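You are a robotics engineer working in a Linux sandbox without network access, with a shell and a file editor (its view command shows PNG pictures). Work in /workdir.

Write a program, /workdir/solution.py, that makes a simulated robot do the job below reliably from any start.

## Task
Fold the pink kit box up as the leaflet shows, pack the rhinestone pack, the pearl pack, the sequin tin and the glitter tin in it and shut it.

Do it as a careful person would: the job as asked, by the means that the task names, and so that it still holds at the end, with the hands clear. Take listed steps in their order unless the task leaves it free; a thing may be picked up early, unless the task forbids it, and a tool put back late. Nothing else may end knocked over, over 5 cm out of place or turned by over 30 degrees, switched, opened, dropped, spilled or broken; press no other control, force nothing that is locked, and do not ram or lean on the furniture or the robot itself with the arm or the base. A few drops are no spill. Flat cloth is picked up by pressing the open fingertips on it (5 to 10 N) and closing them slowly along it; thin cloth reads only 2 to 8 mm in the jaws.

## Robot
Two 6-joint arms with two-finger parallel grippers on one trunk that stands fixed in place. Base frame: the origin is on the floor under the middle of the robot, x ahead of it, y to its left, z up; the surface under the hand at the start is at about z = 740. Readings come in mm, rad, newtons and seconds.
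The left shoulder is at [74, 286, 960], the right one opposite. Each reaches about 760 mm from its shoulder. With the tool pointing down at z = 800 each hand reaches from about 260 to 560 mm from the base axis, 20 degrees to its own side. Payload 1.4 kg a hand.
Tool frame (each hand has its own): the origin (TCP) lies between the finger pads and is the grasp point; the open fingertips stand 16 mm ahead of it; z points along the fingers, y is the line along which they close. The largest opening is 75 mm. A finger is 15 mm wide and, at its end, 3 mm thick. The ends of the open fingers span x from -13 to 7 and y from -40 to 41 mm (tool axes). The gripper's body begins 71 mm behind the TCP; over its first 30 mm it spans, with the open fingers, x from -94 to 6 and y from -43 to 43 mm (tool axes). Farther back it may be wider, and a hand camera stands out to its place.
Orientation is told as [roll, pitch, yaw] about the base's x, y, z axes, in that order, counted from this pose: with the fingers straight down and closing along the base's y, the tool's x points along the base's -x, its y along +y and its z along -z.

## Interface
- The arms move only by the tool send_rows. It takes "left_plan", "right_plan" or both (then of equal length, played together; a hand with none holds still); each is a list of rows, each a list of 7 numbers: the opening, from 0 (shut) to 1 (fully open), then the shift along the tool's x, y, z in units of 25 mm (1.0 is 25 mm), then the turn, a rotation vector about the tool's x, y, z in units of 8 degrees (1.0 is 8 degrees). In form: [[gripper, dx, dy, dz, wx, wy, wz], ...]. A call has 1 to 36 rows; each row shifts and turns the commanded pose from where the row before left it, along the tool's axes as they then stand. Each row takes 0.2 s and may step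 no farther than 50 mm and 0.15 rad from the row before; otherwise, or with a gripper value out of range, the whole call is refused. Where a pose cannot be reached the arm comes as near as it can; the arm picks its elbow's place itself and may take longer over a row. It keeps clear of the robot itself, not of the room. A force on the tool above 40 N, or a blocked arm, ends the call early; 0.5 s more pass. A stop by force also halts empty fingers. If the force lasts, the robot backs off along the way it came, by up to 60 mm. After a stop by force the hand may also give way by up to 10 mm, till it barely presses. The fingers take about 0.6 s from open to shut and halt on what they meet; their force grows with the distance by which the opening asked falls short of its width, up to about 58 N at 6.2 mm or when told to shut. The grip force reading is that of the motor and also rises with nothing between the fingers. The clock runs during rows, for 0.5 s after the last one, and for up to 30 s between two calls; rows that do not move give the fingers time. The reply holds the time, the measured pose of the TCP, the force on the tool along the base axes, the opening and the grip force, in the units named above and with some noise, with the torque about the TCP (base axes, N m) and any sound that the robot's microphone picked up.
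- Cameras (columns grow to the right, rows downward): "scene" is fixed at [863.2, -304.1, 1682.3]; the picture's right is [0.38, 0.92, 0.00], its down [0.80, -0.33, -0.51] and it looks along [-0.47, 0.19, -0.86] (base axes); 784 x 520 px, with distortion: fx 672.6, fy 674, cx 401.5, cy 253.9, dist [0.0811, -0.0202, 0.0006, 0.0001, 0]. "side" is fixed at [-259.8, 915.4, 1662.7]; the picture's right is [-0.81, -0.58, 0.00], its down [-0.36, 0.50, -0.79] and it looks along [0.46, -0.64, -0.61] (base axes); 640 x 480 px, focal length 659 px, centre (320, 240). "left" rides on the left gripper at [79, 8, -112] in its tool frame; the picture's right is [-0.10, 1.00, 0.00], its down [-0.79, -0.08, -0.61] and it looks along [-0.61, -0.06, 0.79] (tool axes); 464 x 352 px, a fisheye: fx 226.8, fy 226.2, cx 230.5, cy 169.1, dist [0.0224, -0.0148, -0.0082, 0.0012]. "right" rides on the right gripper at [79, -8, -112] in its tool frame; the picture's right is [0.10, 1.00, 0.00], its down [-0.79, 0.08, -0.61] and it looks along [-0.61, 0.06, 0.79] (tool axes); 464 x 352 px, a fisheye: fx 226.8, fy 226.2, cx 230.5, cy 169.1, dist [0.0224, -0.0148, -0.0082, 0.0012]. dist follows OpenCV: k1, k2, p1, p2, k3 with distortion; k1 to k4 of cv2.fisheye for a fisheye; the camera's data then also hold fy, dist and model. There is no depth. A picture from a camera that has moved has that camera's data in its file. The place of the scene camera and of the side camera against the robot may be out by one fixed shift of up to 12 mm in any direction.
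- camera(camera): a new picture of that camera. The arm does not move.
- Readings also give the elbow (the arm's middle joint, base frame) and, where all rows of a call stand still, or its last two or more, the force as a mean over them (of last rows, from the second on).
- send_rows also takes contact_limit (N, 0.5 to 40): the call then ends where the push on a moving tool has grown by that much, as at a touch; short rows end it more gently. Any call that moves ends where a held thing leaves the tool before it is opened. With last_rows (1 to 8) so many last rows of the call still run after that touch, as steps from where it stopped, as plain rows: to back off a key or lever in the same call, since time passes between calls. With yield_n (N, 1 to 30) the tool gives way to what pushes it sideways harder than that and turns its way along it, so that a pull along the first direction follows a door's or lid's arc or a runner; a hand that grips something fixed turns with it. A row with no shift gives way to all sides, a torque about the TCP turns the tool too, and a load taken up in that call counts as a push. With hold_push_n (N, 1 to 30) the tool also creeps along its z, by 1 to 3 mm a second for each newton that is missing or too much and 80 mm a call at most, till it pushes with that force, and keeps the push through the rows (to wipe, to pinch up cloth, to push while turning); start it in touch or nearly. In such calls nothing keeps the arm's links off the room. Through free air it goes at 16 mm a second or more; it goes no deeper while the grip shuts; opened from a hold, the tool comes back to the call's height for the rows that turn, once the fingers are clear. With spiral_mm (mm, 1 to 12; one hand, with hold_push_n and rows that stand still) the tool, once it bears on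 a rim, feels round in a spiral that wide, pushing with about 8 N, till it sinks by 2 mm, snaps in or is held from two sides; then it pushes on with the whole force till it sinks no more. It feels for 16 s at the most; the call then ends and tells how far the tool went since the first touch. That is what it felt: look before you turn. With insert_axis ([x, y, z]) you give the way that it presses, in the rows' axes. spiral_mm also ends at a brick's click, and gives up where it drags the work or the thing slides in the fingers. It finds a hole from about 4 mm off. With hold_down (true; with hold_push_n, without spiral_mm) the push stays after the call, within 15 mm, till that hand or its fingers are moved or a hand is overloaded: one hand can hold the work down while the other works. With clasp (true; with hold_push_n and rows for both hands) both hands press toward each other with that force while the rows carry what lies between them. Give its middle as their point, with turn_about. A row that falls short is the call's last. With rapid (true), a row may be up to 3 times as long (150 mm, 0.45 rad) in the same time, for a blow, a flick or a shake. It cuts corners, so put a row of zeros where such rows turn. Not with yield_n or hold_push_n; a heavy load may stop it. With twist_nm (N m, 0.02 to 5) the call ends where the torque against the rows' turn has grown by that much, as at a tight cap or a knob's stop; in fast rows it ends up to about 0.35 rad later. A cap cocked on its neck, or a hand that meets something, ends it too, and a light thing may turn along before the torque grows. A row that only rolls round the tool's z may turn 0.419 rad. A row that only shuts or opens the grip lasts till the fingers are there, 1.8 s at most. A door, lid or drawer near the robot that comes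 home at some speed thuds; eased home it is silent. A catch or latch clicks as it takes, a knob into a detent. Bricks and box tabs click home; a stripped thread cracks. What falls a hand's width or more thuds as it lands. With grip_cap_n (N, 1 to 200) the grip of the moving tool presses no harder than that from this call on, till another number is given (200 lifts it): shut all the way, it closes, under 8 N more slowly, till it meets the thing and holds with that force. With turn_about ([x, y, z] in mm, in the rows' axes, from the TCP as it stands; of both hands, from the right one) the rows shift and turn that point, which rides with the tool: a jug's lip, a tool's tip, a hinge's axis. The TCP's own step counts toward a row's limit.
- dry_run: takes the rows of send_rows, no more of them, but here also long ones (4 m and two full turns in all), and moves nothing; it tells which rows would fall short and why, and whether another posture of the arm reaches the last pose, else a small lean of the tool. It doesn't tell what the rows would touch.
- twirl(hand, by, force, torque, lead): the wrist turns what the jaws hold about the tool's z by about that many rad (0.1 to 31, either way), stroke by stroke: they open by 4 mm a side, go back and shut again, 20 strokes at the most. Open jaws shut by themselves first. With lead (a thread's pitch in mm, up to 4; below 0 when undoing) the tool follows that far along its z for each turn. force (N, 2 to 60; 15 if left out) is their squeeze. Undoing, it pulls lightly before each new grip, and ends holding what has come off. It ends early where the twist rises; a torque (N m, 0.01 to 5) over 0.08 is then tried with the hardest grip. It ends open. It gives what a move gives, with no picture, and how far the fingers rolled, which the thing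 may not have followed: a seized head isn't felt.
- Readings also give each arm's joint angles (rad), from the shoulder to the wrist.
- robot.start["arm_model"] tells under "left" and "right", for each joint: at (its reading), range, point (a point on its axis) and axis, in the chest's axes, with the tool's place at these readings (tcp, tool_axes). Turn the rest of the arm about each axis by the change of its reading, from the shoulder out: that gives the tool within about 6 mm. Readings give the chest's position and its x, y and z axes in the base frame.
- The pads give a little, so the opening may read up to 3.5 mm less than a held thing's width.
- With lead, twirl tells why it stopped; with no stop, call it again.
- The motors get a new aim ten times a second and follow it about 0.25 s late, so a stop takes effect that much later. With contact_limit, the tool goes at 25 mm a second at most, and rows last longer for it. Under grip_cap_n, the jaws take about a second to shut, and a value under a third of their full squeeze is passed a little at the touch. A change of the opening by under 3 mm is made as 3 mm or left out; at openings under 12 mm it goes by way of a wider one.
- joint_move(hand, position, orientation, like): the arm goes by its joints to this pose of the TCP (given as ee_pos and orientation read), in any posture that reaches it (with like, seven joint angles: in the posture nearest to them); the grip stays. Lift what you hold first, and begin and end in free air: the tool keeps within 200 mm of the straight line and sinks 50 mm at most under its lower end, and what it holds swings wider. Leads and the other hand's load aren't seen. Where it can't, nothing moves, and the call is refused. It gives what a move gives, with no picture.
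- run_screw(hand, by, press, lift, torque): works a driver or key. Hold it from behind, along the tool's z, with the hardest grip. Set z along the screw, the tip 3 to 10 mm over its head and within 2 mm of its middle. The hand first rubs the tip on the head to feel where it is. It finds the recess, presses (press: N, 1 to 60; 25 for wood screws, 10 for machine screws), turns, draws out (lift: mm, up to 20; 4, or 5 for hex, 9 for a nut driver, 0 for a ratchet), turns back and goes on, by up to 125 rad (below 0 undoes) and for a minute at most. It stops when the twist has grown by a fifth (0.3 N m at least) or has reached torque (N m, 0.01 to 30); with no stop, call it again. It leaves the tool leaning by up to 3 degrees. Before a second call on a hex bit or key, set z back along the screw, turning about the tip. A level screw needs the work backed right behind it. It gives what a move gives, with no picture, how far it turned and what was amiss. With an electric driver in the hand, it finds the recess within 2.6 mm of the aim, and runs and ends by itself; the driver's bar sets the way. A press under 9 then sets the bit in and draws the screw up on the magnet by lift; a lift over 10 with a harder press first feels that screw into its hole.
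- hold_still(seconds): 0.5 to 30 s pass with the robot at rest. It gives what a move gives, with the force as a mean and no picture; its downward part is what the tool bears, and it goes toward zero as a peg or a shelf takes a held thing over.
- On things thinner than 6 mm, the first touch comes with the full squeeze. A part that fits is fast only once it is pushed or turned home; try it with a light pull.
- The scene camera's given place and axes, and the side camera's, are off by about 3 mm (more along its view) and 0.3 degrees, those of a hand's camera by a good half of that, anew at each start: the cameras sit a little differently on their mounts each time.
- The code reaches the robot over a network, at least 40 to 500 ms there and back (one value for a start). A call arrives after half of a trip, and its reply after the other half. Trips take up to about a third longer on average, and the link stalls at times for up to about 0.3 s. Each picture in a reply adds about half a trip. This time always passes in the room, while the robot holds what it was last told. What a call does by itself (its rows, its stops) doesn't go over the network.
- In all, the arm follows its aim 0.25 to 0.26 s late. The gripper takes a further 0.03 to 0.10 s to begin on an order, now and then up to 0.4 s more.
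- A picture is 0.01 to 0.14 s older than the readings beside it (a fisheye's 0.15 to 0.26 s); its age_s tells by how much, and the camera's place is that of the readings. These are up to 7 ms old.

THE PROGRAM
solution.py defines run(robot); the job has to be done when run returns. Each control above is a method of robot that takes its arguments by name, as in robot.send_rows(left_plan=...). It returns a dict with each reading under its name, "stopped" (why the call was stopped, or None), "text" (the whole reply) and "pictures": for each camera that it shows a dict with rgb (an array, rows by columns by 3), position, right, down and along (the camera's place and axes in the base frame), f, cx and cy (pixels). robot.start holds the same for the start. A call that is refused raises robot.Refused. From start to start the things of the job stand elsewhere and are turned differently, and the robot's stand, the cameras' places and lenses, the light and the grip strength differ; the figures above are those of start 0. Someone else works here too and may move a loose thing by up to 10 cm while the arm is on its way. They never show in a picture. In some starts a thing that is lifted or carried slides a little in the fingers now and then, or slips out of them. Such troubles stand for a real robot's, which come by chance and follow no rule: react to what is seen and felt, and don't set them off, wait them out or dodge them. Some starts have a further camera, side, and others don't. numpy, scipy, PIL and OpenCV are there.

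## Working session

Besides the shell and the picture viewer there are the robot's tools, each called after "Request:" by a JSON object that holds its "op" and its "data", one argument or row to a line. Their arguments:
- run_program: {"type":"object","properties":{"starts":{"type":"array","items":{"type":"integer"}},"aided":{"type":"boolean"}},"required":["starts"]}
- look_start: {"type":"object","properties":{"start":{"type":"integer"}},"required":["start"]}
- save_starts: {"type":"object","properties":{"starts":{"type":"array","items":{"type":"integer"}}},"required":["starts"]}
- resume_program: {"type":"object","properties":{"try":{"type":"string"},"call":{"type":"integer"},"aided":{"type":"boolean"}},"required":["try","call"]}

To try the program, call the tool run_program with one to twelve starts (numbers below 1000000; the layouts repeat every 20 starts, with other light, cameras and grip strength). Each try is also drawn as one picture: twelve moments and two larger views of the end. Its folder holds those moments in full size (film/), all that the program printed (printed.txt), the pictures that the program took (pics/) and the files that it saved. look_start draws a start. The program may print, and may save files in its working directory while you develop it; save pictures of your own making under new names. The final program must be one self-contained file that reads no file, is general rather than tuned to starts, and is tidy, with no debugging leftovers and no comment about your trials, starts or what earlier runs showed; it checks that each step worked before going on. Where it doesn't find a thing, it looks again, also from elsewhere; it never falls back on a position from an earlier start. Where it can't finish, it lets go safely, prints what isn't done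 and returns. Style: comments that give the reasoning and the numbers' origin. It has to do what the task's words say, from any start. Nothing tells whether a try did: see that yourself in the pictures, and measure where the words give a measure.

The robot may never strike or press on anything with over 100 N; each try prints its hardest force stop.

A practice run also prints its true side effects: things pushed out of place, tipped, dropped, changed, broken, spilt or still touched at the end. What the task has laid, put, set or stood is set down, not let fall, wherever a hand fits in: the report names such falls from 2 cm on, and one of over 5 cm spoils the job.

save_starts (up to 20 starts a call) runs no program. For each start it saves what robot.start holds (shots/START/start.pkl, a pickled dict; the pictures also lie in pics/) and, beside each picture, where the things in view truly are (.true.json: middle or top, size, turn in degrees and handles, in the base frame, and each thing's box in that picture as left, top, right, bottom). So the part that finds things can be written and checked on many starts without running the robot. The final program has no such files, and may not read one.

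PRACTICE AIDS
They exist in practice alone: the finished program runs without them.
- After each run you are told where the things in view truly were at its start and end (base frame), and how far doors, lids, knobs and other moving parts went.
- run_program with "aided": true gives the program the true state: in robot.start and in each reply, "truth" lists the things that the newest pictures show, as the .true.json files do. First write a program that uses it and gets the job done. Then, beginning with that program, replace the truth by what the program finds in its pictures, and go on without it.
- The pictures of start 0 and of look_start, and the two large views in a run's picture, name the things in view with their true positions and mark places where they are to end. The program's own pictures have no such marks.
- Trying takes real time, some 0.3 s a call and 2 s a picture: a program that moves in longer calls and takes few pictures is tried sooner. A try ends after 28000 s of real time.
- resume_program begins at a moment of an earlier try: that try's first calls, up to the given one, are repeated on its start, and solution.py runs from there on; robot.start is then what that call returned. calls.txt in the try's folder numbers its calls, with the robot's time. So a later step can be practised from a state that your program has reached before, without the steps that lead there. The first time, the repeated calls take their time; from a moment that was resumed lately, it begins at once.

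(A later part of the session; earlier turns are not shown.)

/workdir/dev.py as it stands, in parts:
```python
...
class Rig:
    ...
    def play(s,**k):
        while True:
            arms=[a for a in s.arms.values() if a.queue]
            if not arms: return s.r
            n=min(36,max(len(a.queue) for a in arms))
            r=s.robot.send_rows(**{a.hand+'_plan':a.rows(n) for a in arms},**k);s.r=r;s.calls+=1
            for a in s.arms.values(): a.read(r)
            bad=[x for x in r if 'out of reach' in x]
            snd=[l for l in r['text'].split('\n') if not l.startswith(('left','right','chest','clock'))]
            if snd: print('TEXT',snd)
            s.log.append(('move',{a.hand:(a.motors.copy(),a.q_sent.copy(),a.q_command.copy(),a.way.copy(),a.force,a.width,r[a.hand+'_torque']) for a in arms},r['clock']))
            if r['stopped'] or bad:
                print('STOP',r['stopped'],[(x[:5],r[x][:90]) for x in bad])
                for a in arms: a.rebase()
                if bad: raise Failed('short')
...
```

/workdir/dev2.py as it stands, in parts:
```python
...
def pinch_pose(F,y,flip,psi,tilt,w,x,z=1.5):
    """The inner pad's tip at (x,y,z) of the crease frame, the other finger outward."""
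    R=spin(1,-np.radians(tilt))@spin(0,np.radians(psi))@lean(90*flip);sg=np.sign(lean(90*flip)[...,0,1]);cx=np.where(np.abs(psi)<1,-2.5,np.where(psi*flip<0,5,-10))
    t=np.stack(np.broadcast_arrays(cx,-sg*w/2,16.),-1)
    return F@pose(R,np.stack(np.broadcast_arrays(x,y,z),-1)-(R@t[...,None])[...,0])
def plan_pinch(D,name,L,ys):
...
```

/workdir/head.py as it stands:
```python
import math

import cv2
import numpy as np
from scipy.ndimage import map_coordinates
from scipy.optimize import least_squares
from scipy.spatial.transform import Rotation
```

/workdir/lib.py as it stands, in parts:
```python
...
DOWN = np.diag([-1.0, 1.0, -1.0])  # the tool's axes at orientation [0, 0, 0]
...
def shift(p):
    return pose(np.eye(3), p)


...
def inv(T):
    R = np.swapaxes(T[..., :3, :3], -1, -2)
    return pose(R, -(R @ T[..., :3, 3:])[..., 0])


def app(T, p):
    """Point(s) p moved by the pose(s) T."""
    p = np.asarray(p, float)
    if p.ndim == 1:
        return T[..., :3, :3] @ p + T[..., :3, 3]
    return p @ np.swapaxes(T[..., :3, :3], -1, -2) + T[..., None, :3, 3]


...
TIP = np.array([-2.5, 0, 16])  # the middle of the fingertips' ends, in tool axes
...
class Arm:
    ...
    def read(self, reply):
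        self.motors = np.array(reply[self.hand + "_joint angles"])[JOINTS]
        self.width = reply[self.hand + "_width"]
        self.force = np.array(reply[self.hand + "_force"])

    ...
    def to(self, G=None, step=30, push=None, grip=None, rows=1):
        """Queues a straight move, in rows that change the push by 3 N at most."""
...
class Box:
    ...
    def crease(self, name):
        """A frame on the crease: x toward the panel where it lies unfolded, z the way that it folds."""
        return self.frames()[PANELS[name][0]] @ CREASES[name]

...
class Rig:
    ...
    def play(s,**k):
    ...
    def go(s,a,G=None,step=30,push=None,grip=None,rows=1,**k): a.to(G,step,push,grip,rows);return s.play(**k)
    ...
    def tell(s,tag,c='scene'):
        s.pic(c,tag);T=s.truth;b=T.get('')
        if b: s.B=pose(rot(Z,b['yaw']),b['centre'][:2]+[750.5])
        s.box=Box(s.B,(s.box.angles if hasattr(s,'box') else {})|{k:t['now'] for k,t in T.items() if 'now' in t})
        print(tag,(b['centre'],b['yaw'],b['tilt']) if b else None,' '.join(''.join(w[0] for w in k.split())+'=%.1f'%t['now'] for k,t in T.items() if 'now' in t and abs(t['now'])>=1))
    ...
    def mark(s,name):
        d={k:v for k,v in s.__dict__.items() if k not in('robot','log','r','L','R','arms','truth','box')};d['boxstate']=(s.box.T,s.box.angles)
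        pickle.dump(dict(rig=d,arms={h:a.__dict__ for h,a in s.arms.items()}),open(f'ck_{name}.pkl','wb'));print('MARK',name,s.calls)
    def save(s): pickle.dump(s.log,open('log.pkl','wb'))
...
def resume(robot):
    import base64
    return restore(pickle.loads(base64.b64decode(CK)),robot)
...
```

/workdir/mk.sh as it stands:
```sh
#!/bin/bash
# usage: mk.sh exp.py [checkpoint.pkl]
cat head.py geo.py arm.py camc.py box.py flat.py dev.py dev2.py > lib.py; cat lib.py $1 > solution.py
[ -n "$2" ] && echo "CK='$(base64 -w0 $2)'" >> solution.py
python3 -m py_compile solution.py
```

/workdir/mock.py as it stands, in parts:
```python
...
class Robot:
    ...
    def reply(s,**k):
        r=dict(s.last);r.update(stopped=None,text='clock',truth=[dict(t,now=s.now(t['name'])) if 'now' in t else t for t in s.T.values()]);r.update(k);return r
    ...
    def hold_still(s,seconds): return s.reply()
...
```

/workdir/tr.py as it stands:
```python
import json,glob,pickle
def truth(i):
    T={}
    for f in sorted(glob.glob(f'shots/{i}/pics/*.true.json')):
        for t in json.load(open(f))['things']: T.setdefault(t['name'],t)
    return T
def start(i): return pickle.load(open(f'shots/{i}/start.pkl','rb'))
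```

```bash
cd /workdir && grep -v TEXT runs/019_start10/printed.txt | head -n 42 | sed 's/, 750.0//; s/\.0,/,/g' | cut -c1-150; sed -i "s/startswith(('left','right','chest','clock'))/startswith(('left','right','chest','clock','stops so far'))/" dev.py
```

```text
start ([385, 65.0], -1, 0) 
   choose right side left (np.int64(0), np.int64(1), np.int64(0), np.int64(40)) 1.2
   pressed in [-20.   -4.4] out [54.8 -7.9] F [ 3.5 -1.8 23.9] w 74.8 g 0.0  ([385, 65.0], -1, 0) 
   pinched in [-17.   -4.4] out [51.3 -7.1] F [ 6.2 -1.8 20.2] w 68.4 g 10.3  ([385, 65.0], -1, 0) 
   6 in [-17.2  -3.3] out [50.7  3.6] F [ 4.8 -2.6 19.4] w 68.2 g 8.3  ([385, 65.0], -1, 0) rs=11.4
   14 in [-16.4  -3.2] out [46.6 11.6] F [ 3.1 -1.3 19.6] w 64.7 g 10.2  ([384, 65.0], -1, 0) rs=20.1
   22 in [-18.5  -3.5] out [40.9 19.2] F [ 4.3 -0.9 18. ] w 63.6 g 5.3  ([384, 65.0], -1, 0) rs=30.1
   30 in [-18.9  -3.8] out [33.3 25.1] F [ 3.2 -0.1 17.6] w 59.6 g 0.1  ([383, 65.0], -1, 0) rs=8.9
   open in [-19.3   7.8] out [55.6 10.7] F [-7.9  4.2  1.4] w 75.0 g 0.1  ([382, 65.0], -1, 0) rs=8.9
   pressed in [-22.1  -3.5] out [52.9 -2. ] F [-3.1  2.6 22.3] w 75.0 g 0.1  ([382, 65.0], -1, 0) rs=8.8
   pinched in [-16.6  -3.4] out [50.9 -1.2] F [ 2.5 -0.7 18. ] w 67.5 g 8.3  ([381, 65.0], -1, 0) rs=12.3
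   10 in [-16.  -3.] out [47.5  8. ] F [ 4.9 -2.1 19.6] w 64.5 g 5.3  ([381, 65.0], -1, 0) rs=22.6
   18 in [-15.4  -2.8] out [43.4 15.6] F [ 4.4 -1.4 19.4] w 61.6 g 6.7  ([381, 65.0], -1, 0) rs=31.9
   26 in [-15.7  -3.8] out [37.  20.7] F [ 3.8 -1.5 18.7] w 58.1 g 5.1  ([380, 65.0], -2, 0) rs=39.6
   34 in [-15.7  -4.5] out [30.4 25.4] F [ 4.3 -0.3 18.1] w 55.0 g 0.0  ([378, 65.0], -2, 0) rs=45.9
   40 in [-13.8  -4.4] out [25.5 27.1] F [ 6.  -0.9 15.7] w 50.4 g 3.9  ([375, 65.0], -2, 0) rs=47.1
   open in [-14.2   8. ] out [60.8 10.5] F [-5.9  3.5  1.3] w 75.0 g 0.1  ([375, 65.0], -2, 0) rs=20.0
   pressed in [-22.3  -3.8] out [52.5 -1.7] F [ 3.5 -1.4 24.3] w 74.8 g 0.1  ([375, 65.0], -2, 0) rs=20.0
   pinched in [-18.6  -3.2] out [48.4 -0.7] F [ 2.4 -0.6 19.6] w 67.1 g 4.4  ([374, 65.0], -2, 0) rs=21.0
   10 in [-17.7  -3.4] out [44.9  7.6] F [ 3.6 -2.1 19.3] w 63.6 g 3.6  ([373, 65.0], -2, 0) rs=31.6
   18 in [-17.4  -2.9] out [40.4 15.5] F [ 4.8 -3.4 18.3] w 60.7 g 0.8  ([373, 65.0], -2, 0) rs=41.3
   26 in [-18.6  -3.9] out [33.5 20.5] F [ 3.6 -1.  18.9] w 57.6 g 0.0  ([372, 65.0], -2, 0) rs=49.9
   34 in [-18.6  -4.2] out [27.1 25.7] F [ 3.3 -1.1 17.5] w 54.6 g 0.0  ([372, 65.0], -2, 0) rs=58.2
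   40 in [-16.2  -3.6] out [21.7 27.5] F [ 5.6 -1.2 14.4] w 49.1 g 6.1  ([367, 65.0], -2, 0) rs=59.6
   open in [-16.3   7.7] out [58.7 10.6] F [-7.7  5.   1.4] w 75.0 g 0.0  ([367, 65.0], -2, 0) rs=27.8
   pressed in [-24.7  -2.9] out [50.1 -0.5] F [-0.6  1.  24.4] w 74.8 g 0.0  ([367, 65.0], -2, 0) rs=27.8
   pinched in [-20.3  -2.9] out [46.6 -0.4] F [ 1.9 -0.2 19.7] w 66.9 g 7.0  ([366, 65.0], -2, 0) rs=28.9
   10 in [-20.4  -2.5] out [42.7  8.1] F [ 2.4 -1.  19.6] w 64.0 g 4.4  ([366, 65.0], -2, 0) rs=39.9
   18 in [-18.7  -1.9] out [37.9 16.3] F [ 3.1 -0.8 19.2] w 59.4 g 0.0  ([366, 65.0], -2, 0) rs=50.8
   26 in [-20.2  -3.6] out [29.8 19.7] F [ 3.4 -0.9 20.3] w 55.2 g 0.1  ([364, 65.0], -2, 0) rs=58.8
   34 in [-20.8  -4. ] out [23.  24.2] F [ 4.3  0.3 19.2] w 52.1 g 0.3  ([364, 65.0], -2, 0) rs=67.6
STOP stopped in row 2 (left hand): the arm was blocked (hand on something outside); the commanded pose is now the measured one []
   40 in [-7.6  4.8] out [28.9 37.7] F [-0.6  1.4  3. ] w 49.1 g 0.1  ([365, 62.0], -2, 0) rs=33.8
   open in [-15.1   0.1] out [59.7  0.2] F [-5.5  4.2  1.1] w 74.8 g 0.1  ([365, 62.0], -2, 0) rs=33.8
   pressed in [-26.5  -5. ] out [48.  -2.7] F [ 3.8 -0.5 25.4] w 74.6 g 0.1  ([363, 62.0], -2, 0) rs=33.7
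   pinched in [-24.4  -3.2] out [42.6 -0.7] F [ 2.   0.5 22.1] w 67.1 g 6.1  ([363, 62.0], -2, 0) rs=34.3
   10 in [-25.3  -3.2] out [37.5  7.2] F [ 4.3 -0.2 20.1] w 63.6 g 2.3  ([363, 62.0], -2, 0) rs=45.9
   18 in [-26.7  -4.2] out [30.8 13.3] F [ 4.4 -1.1 20.4] w 60.1 g 0.1  ([363, 62.0], -2, 0) rs=56.1
   26 in [-27.6  -4. ] out [24.  20.2] F [ 4.4  0.3 18.9] w 57.0 g 0.0  ([363, 62.0], -2, 0) rs=66.3
   34 in [-26.8  -3.8] out [17.4 25. ] F [ 5.7 -0.5 16.1] w 52.8 g 0.0  ([362, 62.0], -2, 0) rs=75.5
STOP stopped in row 2 (left hand): the held thing left the tool; the commanded pose is now the measured one []
   40 in [-12.2   7.3] out [23.7 40.4] F [ 0.4 -0.7  0.8] w 48.8 g 0.1  ([358, 63.0], -2, 0) rs=39.8
```

```bash
cd /workdir
cat >> dev2.py <<'EOF'
def jaws(L,d,th,phi):
    """Opening at which the outer finger touches the flap."""
    t,p=math.radians(th),math.radians(phi);d0=d*math.cos(p)-(1.5+3*math.sin(p))*math.sin(p)
    if th-phi<90: return d0+L*math.cos(t-p)+1.5*math.sin(t-p)
    return (d*math.sin(t)+(1.5+3*math.sin(p))*math.cos(t)+1.5)/math.sin(t-p)
def overfold(D,name,L,plan,peak,N=26,wait=0):
    a,y,flip,psi,top=plan;F=D.box.crease(name)
    P=lambda *x:pinch_pose(F,y,flip,psi,*x);inner=lambda w:app(inv(P(0,w,0,0)),app(F,[0,y,0]))
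    def wh(tag):
        T=inv(F)@a.pose;i=app(T,inner(a.width));o=app(T,inner(-a.width))
        print('  ',tag,'in',i[::2],'out',o[::2],'F',a.force@F[:3,:3],'w',a.width,'g',D.r[a.hand+'_grasp_force'],end=' ');D.tell('',a.hand);return i[0]
    th=D.box.angles[name];d=min(60,71-L*math.cos(math.radians(th))-1.5*math.sin(math.radians(th)))
    D.go(a,P(2,75,-d,60),20,grip=75);a.touch=inner(75)
    a.to(P(2,75,-d,8),12).to(P(2,75,-d),3,-3*Z).to(push=-N*Z);D.play();wh('pressed')
    def phi(t):
        p=2+(32-2)*min(1,(t-th)/max(105-th,25))
        while t-p>90 and d*math.sin(math.radians(p))/math.sin(math.radians(t-p))>40: p-=.5
        return p
    for part in np.array_split(np.linspace(th,peak,13)[1:],3):
        for t in part:
            p=phi(t);w=jaws(L,d,t,p);a.to(P(p,w,-d,1.5+3*math.sin(math.radians(p))),20,grip=w)
        a.touch=inner(w);D.play();wh((round(t),round(p),round(w)))
    if wait: D.robot.hold_still(seconds=wait);D.calls+=1;wh('waited')
    a.to(P(30,75,-d),10,grip=75).to(P(5,75,-d+15,10),10,0*Z).to(P(0,75,-25,60),15);D.play();wh('REST')
EOF
cat > e10.py <<'EOF'
def run(robot):
    D=resume(robot)
    try:
        D.tell('start');plan=plan_pinch(D,'right side',53,[0])
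        for peak,wait in((130,0),(150,0),(150,10),(165,0)): overfold(D,'right side',53,plan,peak,wait=wait)
        D.mark('a')
    finally: D.save()
EOF
./mk.sh e10.py runs/019_start10/ck_a.pkl; python3 mock.py
```

```text
mock ok
   choose right side left (np.int64(0), np.int64(1), np.int64(0), np.int64(40)) 1.2
```

Request:
{"op": "resume_program", "data": {
  "try": "runs/019_start10",
  "call": 179,
  "aided": true
}}

```text
start 10: the program ran to its end; ended at 280 s after 47 calls; force stops 1, the hardest at 40 N; side effects: none; picture: runs/020_start10/film.png
truly, at the start (base frame, mm): pink kit box middle [385.0, 65.0, 750.0], turned -1.0 degrees; rhinestone pack middle [365.0, -179.0, 758.0], turned 112.0 degrees; pink kit box inside top [385.0, 67.0, 752.0], turned -1.0 degrees; pearl pack middle [265.0, -118.0, 758.0], turned -83.0 degrees; sequin tin middle [279.0, -210.0, 758.0], turned -78.0 degrees; glitter tin middle [260.0, -299.0, 758.0], turned 15.0 degrees; pink kit box left side middle [277.0, 67.0, 750.0], turned to -0.0 degrees (shut 90.0, open 0.0); pink kit box left front ear middle [275.0, -46.0, 750.0], turned to -0.0 degrees (shut 90.0, open 0.0); pink kit box front wall middle [383.0, -48.0, 750.0], turned to -0.0 degrees (shut 90.0, open 0.0); teal project board middle [385.0, 67.0, 744.0], turned -91.0 degrees; pink kit box wall top middle [383.0, -78.0, 750.0], turned to -0.0 degrees (shut 90.0, open 0.0); pink kit box left back ear middle [278.0, 179.0, 750.0], turned to 0.0 degrees (shut 90.0, open 0.0); pink kit box inner wall middle [382.0, -107.0, 750.0], turned to -0.0 degrees (shut 90.0, open 0.0); pink kit box back wall middle [386.0, 179.0, 750.0], turned to -0.0 degrees (shut 90.0, open 0.0); pink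 kit box right side middle [493.0, 64.0, 750.0], turned to -0.0 degrees (shut 90.0, open 0.0); pink kit box right front ear middle [491.0, -49.0, 750.0], turned to -0.0 degrees (shut 90.0, open 0.0)
truly, at the end (base frame, mm): pink kit box middle [335.0, 64.0, 750.0], turned -2.0 degrees; rhinestone pack middle [365.0, -179.0, 758.0], turned 112.0 degrees; pink kit box inside top [335.0, 65.0, 752.0], turned -2.0 degrees; pearl pack middle [222.0, -118.0, 758.0], turned -89.0 degrees; sequin tin middle [279.0, -210.0, 758.0], turned -78.0 degrees; glitter tin middle [260.0, -299.0, 758.0], turned 15.0 degrees; pink kit box right side middle [442.0, 60.0, 757.0], turned to 15.1 degrees (shut 90.0, open 0.0); teal project board middle [385.0, 67.0, 744.0], turned -91.0 degrees; pink kit box right front ear middle [439.0, -52.0, 757.0], turned to 0.2 degrees (shut 90.0, open 0.0); pink kit box right back ear middle [445.0, 173.0, 758.0], turned to 0.2 degrees (shut 90.0, open 0.0); pink kit box front wall middle [332.0, -50.0, 751.0], turned to 0.1 degrees (shut 90.0, open 0.0); pink kit box back wall middle [338.0, 177.0, 751.0], turned to 0.0 degrees (shut 90.0, open 0.0); pink kit box wall top middle [331.0, -80.0, 751.0], turned to 0.2 degrees (shut 90.0, open 0.0); pink kit box inner wall middle [330.0, -109.0, 751.0], turned to 0.2 degrees (shut 90.0, open 0.0); pink kit box left side middle [227.0, 67.0, 751.0], turned to 0.6 degrees (shut 90.0, open 0.0); pink kit box right lid wing middle [439.0, 285.0, 751.0], turned to 0.8 degrees (shut 90.0, open 0.0)
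truly, parts that move: pink kit box left side turns from 90 (shut) to 0 (open) degrees: -0 at the start, -0 to 0.9 on the way, 0.6 at the end; pink kit box left front ear turns from 90 (shut) to 0 (open) degrees: -0 at the start, -0 to 0.1 on the way, -0 at the end; pink kit box front wall turns from 90 (shut) to 0 (open) degrees: -0 at the start, -0 to 0.5 on the way, 0.1 at the end; pink kit box wall top turns from 90 (shut) to 0 (open) degrees: -0 at the start, -0 to 0.3 on the way, 0.2 at the end; pink kit box left back ear turns from 90 (shut) to 0 (open) degrees: 0 at the start, 0 to 0.2 on the way, 0.2 at the end; pink kit box inner wall turns from 90 (shut) to 0 (open) degrees: -0 at the start, -0 to 0.2 on the way, 0.2 at the end; pink kit box back wall turns from 90 (shut) to 0 (open) degrees: -0 at the start, -0.1 to 0.2 on the way, 0 at the end; pink kit box right side turns from 90 (shut) to 0 (open) degrees: -0 at the start, -0 to 101.2 on the way, 15.1 at the end
50.0], -2.0, 0) rs=20.1
   (130, 32, 30) in [-51.5  -4. ] out [-23.9  11.2] F [ 2.5 -0.3 26.1] w 31.5 g 0.0  ([335.0, 64.0, 750.0], -2.0, 0) rs=20.1
   REST in [-31.5  56.1] out [43.5 52.8] F [-2.2  1.7  0.3] w 75.0 g 0.0  ([336.0, 63.0, 750.0], -2.0, 0) rs=20.0
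   pressed in [-33.8  -5.2] out [41.1 -6. ] F [ 2.1  0.2 29.7] w 75.0 g 0.1  ([336.0, 63.0, 750.0], -2.0, 0) 
   (63, 17, 57) in [-35.3  -4.4] out [19.6  9.2] F [ 2.9 -1.4 25.6] w 56.5 g 0.1  ([336.0, 63.0, 750.0], -2.0, 0) rs=16.9
   (107, 32, 31) in [-37.9  -4.7] out [-10.9   9.3] F [ 2.2 -0.  26.1] w 30.4 g 0.1  ([336.0, 63.0, 750.0], -2.0, 0) rs=16.9
   (150, 32, 10) in [-39.1  -8.1] out [-31.1  -4. ] F [ 0.2  0.5 27.4] w 9.0 g 0.1  ([336.0, 63.0, 750.0], -2.0, 0) rs=16.9
   REST in [-35.   49.7] out [39.9 45.1] F [-1.6  1.1 -1.9] w 75.0 g 0.1  ([337.0, 63.0, 750.0], -2.0, 0) rs=16.9
   pressed in [-33.3  -4.3] out [41.5 -5.1] F [ 0.  -0.2 30.6] w 74.8 g 0.0  ([337.0, 63.0, 750.0], -2.0, 0) 
   (61, 17, 57) in [-35.7  -4. ] out [18.8  9.1] F [ 2.3 -1.1 25.6] w 56.1 g 0.1  ([337.0, 63.0, 750.0], -2.0, 0) rs=15.7
   (106, 32, 32) in [-38.6  -4.9] out [-11.9   9. ] F [ 1.1 -0.9 27.4] w 30.1 g 0.0  ([337.0, 63.0, 750.0], -2.0, 0) rs=15.7
   (150, 32, 10) in [-40.   -8.1] out [-32.2  -4. ] F [ 1.3  0.4 26.3] w 8.8 g 0.0  ([337.0, 63.0, 750.0], -2.0, 0) rs=15.7
   waited in [-40.   -8.1] out [-32.2  -4. ] F [ 1.3  0.4 26.3] w 8.8 g 0.0  ([337.0, 63.0, 750.0], -2.0, 0) rs=15.7
   REST in [-34.5  51. ] out [40.4 46.4] F [-3.6  2.  -0.6] w 75.0 g 0.1  ([336.0, 63.0, 751.0], -2.0, 0) rs=15.8
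   pressed in [-33.1  -5.1] out [41.7 -6. ] F [-1.1 -0.1 28.9] w 74.8 g 0.0  ([336.0, 63.0, 750.0], -2.0, 0) 
TEXT ['stopped in row 2 (left hand): the force on the tool passed its limit at 40 N (the readings are from after the stop); the commanded pose is now the measured one']
STOP stopped in row 2 (left hand): the force on the tool passed its limit at 40 N (the readings are from after the stop); the commanded pose is now the measured one []
   (66, 19, 55) in [-32.3   0.3] out [37.7 -0.4] F [ 1.4 -2.   2.8] w 70.0 g 0.1  ([336.0, 64.0, 750.0], -2.0, 0) 
   (115, 32, 23) in [-14.6   3.2] out [ 3.8 15.2] F [ 3.5 -2.7  0.2] w 22.0 g 0.1  ([335.0, 64.0, 750.0], -2.0, 0) rs=15.1
   (165, 32, 5) in [-14.7   3.1] out [-10.1   6.1] F [0.3 0.1 1. ] w 5.5 g 0.0  ([335.0, 64.0, 750.0], -2.0, 0) rs=15.1
   REST in [-25.7  52.8] out [49.1 52.2] F [ 0.5 -0.3 -1.7] w 74.8 g 0.0  ([335.0, 64.0, 750.0], -2.0, 0) rs=15.1
MARK a 226
```

```bash
cd /workdir
cat >> dev2.py <<'EOF'
def resync(D,a):
    T=a.command;r=D.robot.joint_move(hand=a.hand,position=T[:3,3].tolist(),orientation=Rotation.from_matrix(T[:3,:3]@DOWN).as_euler('xyz').tolist(),like=np.insert(a.q_command,2,0).tolist());D.calls+=1
    for b in D.arms.values(): b.read(r)
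    print('   resync',r['stopped'],app(inv(a.goal)@a.pose,TIP)-TIP)
EOF
cat >> mock.py <<'EOF'
EOF
sed -i 's/    def hold_still(s,seconds): return s.reply()/    def hold_still(s,seconds): return s.reply()\n    def joint_move(s,**k): return s.reply()/' mock.py
sed -i 's/def overfold(D,name,L,plan,peak,N=26/def overfold(D,name,L,plan,peak,N=22/' dev2.py
sed -i "s/print(tag,(b\['centre'\],b\['yaw'\],b\['tilt'\]) if b else None,/print(tag,'(%d %d %d)'%(*b['centre'][:2],b['yaw'])+(' tilt %d'%b['tilt'] if b['tilt'] else '') if b else None,/" dev.py
cat > e10.py <<'EOF'
def run(robot):
    D=resume(robot)
    try:
        D.go(D.L,shift(Z*15)@D.L.goal);resync(D,D.L);D.tell('start');plan=plan_pinch(D,'right side',53,[0])
        for peak,wait in((130,0),(130,15),(150,0),(165,0)): overfold(D,'right side',53,plan,peak,wait=wait)
        D.mark('a')
    finally: D.save()
EOF
./mk.sh e10.py runs/019_start10/ck_a.pkl; python3 mock.py
```

```text
mock ok
   choose right side left (np.int64(0), np.int64(1), np.int64(0), np.int64(40)) 1.2
```

Request:
{"op": "resume_program", "data": {
  "try": "runs/019_start10",
  "call": 179,
  "aided": true
}}

```text
start 10: the program ran to its end; ended at 286 s after 49 calls; force stops 0; side effects: none; picture: runs/021_start10/film.png
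truly, at the start (base frame, mm): pink kit box middle [385.0, 65.0, 750.0], turned -1.0 degrees; rhinestone pack middle [365.0, -179.0, 758.0], turned 112.0 degrees; pink kit box inside top [385.0, 67.0, 752.0], turned -1.0 degrees; pearl pack middle [265.0, -118.0, 758.0], turned -83.0 degrees; sequin tin middle [279.0, -210.0, 758.0], turned -78.0 degrees; glitter tin middle [260.0, -299.0, 758.0], turned 15.0 degrees; pink kit box left side middle [277.0, 67.0, 750.0], turned to -0.0 degrees (shut 90.0, open 0.0); pink kit box left front ear middle [275.0, -46.0, 750.0], turned to -0.0 degrees (shut 90.0, open 0.0); pink kit box front wall middle [383.0, -48.0, 750.0], turned to -0.0 degrees (shut 90.0, open 0.0); teal project board middle [385.0, 67.0, 744.0], turned -91.0 degrees; pink kit box wall top middle [383.0, -78.0, 750.0], turned to -0.0 degrees (shut 90.0, open 0.0); pink kit box left back ear middle [278.0, 179.0, 750.0], turned to 0.0 degrees (shut 90.0, open 0.0); pink kit box inner wall middle [382.0, -107.0, 750.0], turned to -0.0 degrees (shut 90.0, open 0.0); pink kit box back wall middle [386.0, 179.0, 750.0], turned to -0.0 degrees (shut 90.0, open 0.0); pink kit box right side middle [493.0, 64.0, 750.0], turned to -0.0 degrees (shut 90.0, open 0.0); pink kit box right front ear middle [491.0, -49.0, 750.0], turned to -0.0 degrees (shut 90.0, open 0.0)
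truly, at the end (base frame, mm): pink kit box middle [334.0, 64.0, 750.0], turned -2.0 degrees; rhinestone pack middle [365.0, -179.0, 758.0], turned 112.0 degrees; pink kit box inside top [334.0, 66.0, 752.0], turned -2.0 degrees; pearl pack middle [220.0, -118.0, 758.0], turned -89.0 degrees; sequin tin middle [279.0, -210.0, 758.0], turned -78.0 degrees; glitter tin middle [260.0, -299.0, 758.0], turned 15.0 degrees; pink kit box right side middle [419.0, 61.0, 777.0], turned to 82.4 degrees (shut 90.0, open 0.0); teal project board middle [385.0, 67.0, 744.0], turned -91.0 degrees; pink kit box right back ear middle [422.0, 173.0, 777.0], turned to 0.6 degrees (shut 90.0, open 0.0); pink kit box right front ear middle [414.0, -52.0, 777.0], turned to 0.8 degrees (shut 90.0, open 0.0); pink kit box back wall middle [338.0, 177.0, 751.0], turned to 0.1 degrees (shut 90.0, open 0.0); pink kit box front wall middle [329.0, -49.0, 751.0], turned to 0.0 degrees (shut 90.0, open 0.0); pink kit box wall top middle [328.0, -79.0, 751.0], turned to 0.2 degrees (shut 90.0, open 0.0); pink kit box inner wall middle [327.0, -109.0, 751.0], turned to 0.1 degrees (shut 90.0, open 0.0); pink kit box left side middle [226.0, 68.0, 751.0], turned to 0.7 degrees (shut 90.0, open 0.0); pink kit box right lid wing middle [440.0, 285.0, 751.0], turned to 0.0 degrees (shut 90.0, open 0.0)
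truly, parts that move: pink kit box left side turns from 90 (shut) to 0 (open) degrees: -0 at the start, -0 to 0.7 on the way, 0.7 at the end; pink kit box left front ear turns from 90 (shut) to 0 (open) degrees: -0 at the start, -0 to -0 on the way, -0 at the end; pink kit box front wall turns from 90 (shut) to 0 (open) degrees: -0 at the start, -0 to 0.1 on the way, 0 at the end; pink kit box wall top turns from 90 (shut) to 0 (open) degrees: -0 at the start, -0 to 0.2 on the way, 0.2 at the end; pink kit box left back ear turns from 90 (shut) to 0 (open) degrees: 0 at the start, 0 to 0.2 on the way, 0.2 at the end; pink kit box inner wall turns from 90 (shut) to 0 (open) degrees: -0 at the start, -0 to 0.2 on the way, 0.1 at the end; pink kit box back wall turns from 90 (shut) to 0 (open) degrees: -0 at the start, -0 to 0.1 on the way, 0.1 at the end; pink kit box right side turns from 90 (shut) to 0 (open) degrees: -0 at the start, -0 to 143.6 on the way, 82.4 at the end
   resync None [-1.6  1.  -2.6]
start (335 64 -2) rs=55.1
   choose right side left (np.int64(0), np.int64(1), np.int64(0), np.int64(40)) 1.2
   pressed in [-41.9  -2.3] out [32.9 -0.1] F [-0.3  0.2 23.4] w 74.8 g 0.1  (335 64 -2) rs=55.1
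   (80, 17, 62) in [-44.1  -1.1] out [15.7 15.1] F [ 2.2 -1.7 19.1] w 62.0 g 0.0  (335 64 -2) rs=81.6
   (105, 32, 49) in [-47.2  -2.3] out [-4.9 21.6] F [ 1.7 -0.7 18.8] w 48.6 g 0.1  (335 64 -2) rs=106.7
   (130, 32, 30) in [-46.   -2.4] out [-19.9  12.6] F [ 1.2  0.3 21.3] w 30.1 g 0.6  (335 64 -2) rs=131.7
   REST in [-22.9  63.5] out [52.1 64.3] F [-2.7  1.7  1.1] w 75.0 g 0.0  (335 64 -2) rs=65.6
   pressed in [-49.9  -2.1] out [24.8  0.1] F [ 1.5  0.4 23.6] w 74.8 g 0.0  (335 64 -2) rs=65.6
   (87, 18, 65) in [-51.9  -0.9] out [ 9.7 18. ] F [ 3.1 -2.3 19.2] w 64.5 g 0.1  (335 64 -2) rs=88.6
   (109, 32, 53) in [-54.5  -2.1] out [-9.8 23.5] F [ 0.5 -2.1 19.7] w 51.5 g 0.0  (335 64 -2) rs=110.7
   (130, 32, 36) in [-53.6  -2.6] out [-22.4  15.5] F [ 0.4 -1.  21.8] w 36.1 g 0.0  (335 64 -2) rs=131.7
   waited in [-53.6  -2.6] out [-22.4  15.5] F [ 0.4 -1.  21.8] w 36.1 g 0.0  (335 64 -2) rs=131.7
   REST in [-25.1  59.1] out [49.9 59. ] F [-6.9  4.5  0.9] w 75.0 g 0.1  (335 64 -2) rs=78.2
   pressed in [-60.7  -1.6] out [14.   0.6] F [ 0.4  0.2 23.3] w 74.8 g 0.0  (335 64 -2) rs=77.6
   (102, 29, 67) in [-64.5  -1.6] out [-4.3 28.9] F [ 1.1 -0.4 20.9] w 67.5 g 0.0  (335 64 -2) rs=102.7
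   (126, 32, 47) in [-64.6  -2.1] out [-23.8  21.8] F [ 0.4 -0.5 19.5] w 47.3 g 0.0  (335 64 -2) rs=127.4
   (150, 32, 32) in [-57.5  -2. ] out [-29.6  15.6] F [ 1.3  0.1 20.2] w 33.0 g 4.3  (334 64 -2) rs=140.4 rbe=-11.6 rfe=-11.6
   REST in [-24.9  59. ] out [50.1 59. ] F [-3.2  1.5  0.4] w 75.0 g 0.0  (334 64 -2) rs=80.4
   pressed in [-61.9  -1.7] out [12.8  0.5] F [-1.5  1.6 23.5] w 74.8 g 0.0  (334 64 -2) rs=80.4
   (109, 32, 63) in [-67.2  -1.8] out [-13.6  29. ] F [ 0.1 -2.9 20.1] w 61.8 g 0.1  (334 64 -2) rs=112.6
   (137, 32, 42) in [-65.2  -1.8] out [-28.5  19.7] F [-1.1  0.5 24.7] w 42.5 g 1.8  (334 64 -2) rs=137.4 rbe=-5.3 rfe=-5.3
   (165, 26, 22) in [-47.8   2.6] out [-27.5  13.6] F [-0.4  1.1 18.2] w 23.1 g 3.7  (334 64 -2) rs=143.6 rfe=-14.8 rbe=-15.0
   REST in [-24.3  59.1] out [50.7 59.7] F [-4.   1.7 -0.1] w 75.0 g 0.0  (334 64 -2) rs=82.4
MARK a 228
```

```bash
cd /workdir; ls; cat mk.sh; wc -l *.py
```

```text
__pycache__
a1.py
a2.py
a3.py
a4.py
a5.py
a6.py
a7.py
a8.py
a9.py
arm.py
arm_old.py
box.py
cal19.pkl
caldata.pkl
cam.py
camc.py
dev.py
dev0.py
dev2.py
e1.py
e10.py
e2.py
e3.py
e4.py
e5.py
e6.py
e7.py
e8.py
e9.py
flat.py
geo.py
head.py
kin.py
lib.py
lib0.py
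mk.sh
mock.py
pics
runs
sh.py
shots
solution.py
start0
tr.py
v
#!/bin/bash
# usage: mk.sh exp.py [checkpoint.pkl]
cat head.py geo.py arm.py camc.py box.py flat.py dev.py dev2.py > lib.py; cat lib.py $1 > solution.py
[ -n "$2" ] && echo "CK='$(base64 -w0 $2)'" >> solution.py
python3 -m py_compile solution.py
    22 a1.py
    53 a2.py
    24 a3.py
    34 a4.py
    14 a5.py
    31 a6.py
    29 a7.py
    16 a8.py
    19 a9.py
   231 arm.py
   162 arm_old.py
    64 box.py
    28 cam.py
    47 camc.py
   116 dev.py
    22 dev0.py
   109 dev2.py
    36 e1.py
     7 e10.py
    21 e2.py
     9 e3.py
    17 e4.py
    18 e5.py
    28 e6.py
    15 e7.py
    34 e8.py
    17 e9.py
    35 flat.py
    92 geo.py
     8 head.py
    54 kin.py
   702 lib.py
    82 lib0.py
    33 mock.py
    12 sh.py
   710 solution.py
     7 tr.py
  2958 total
```

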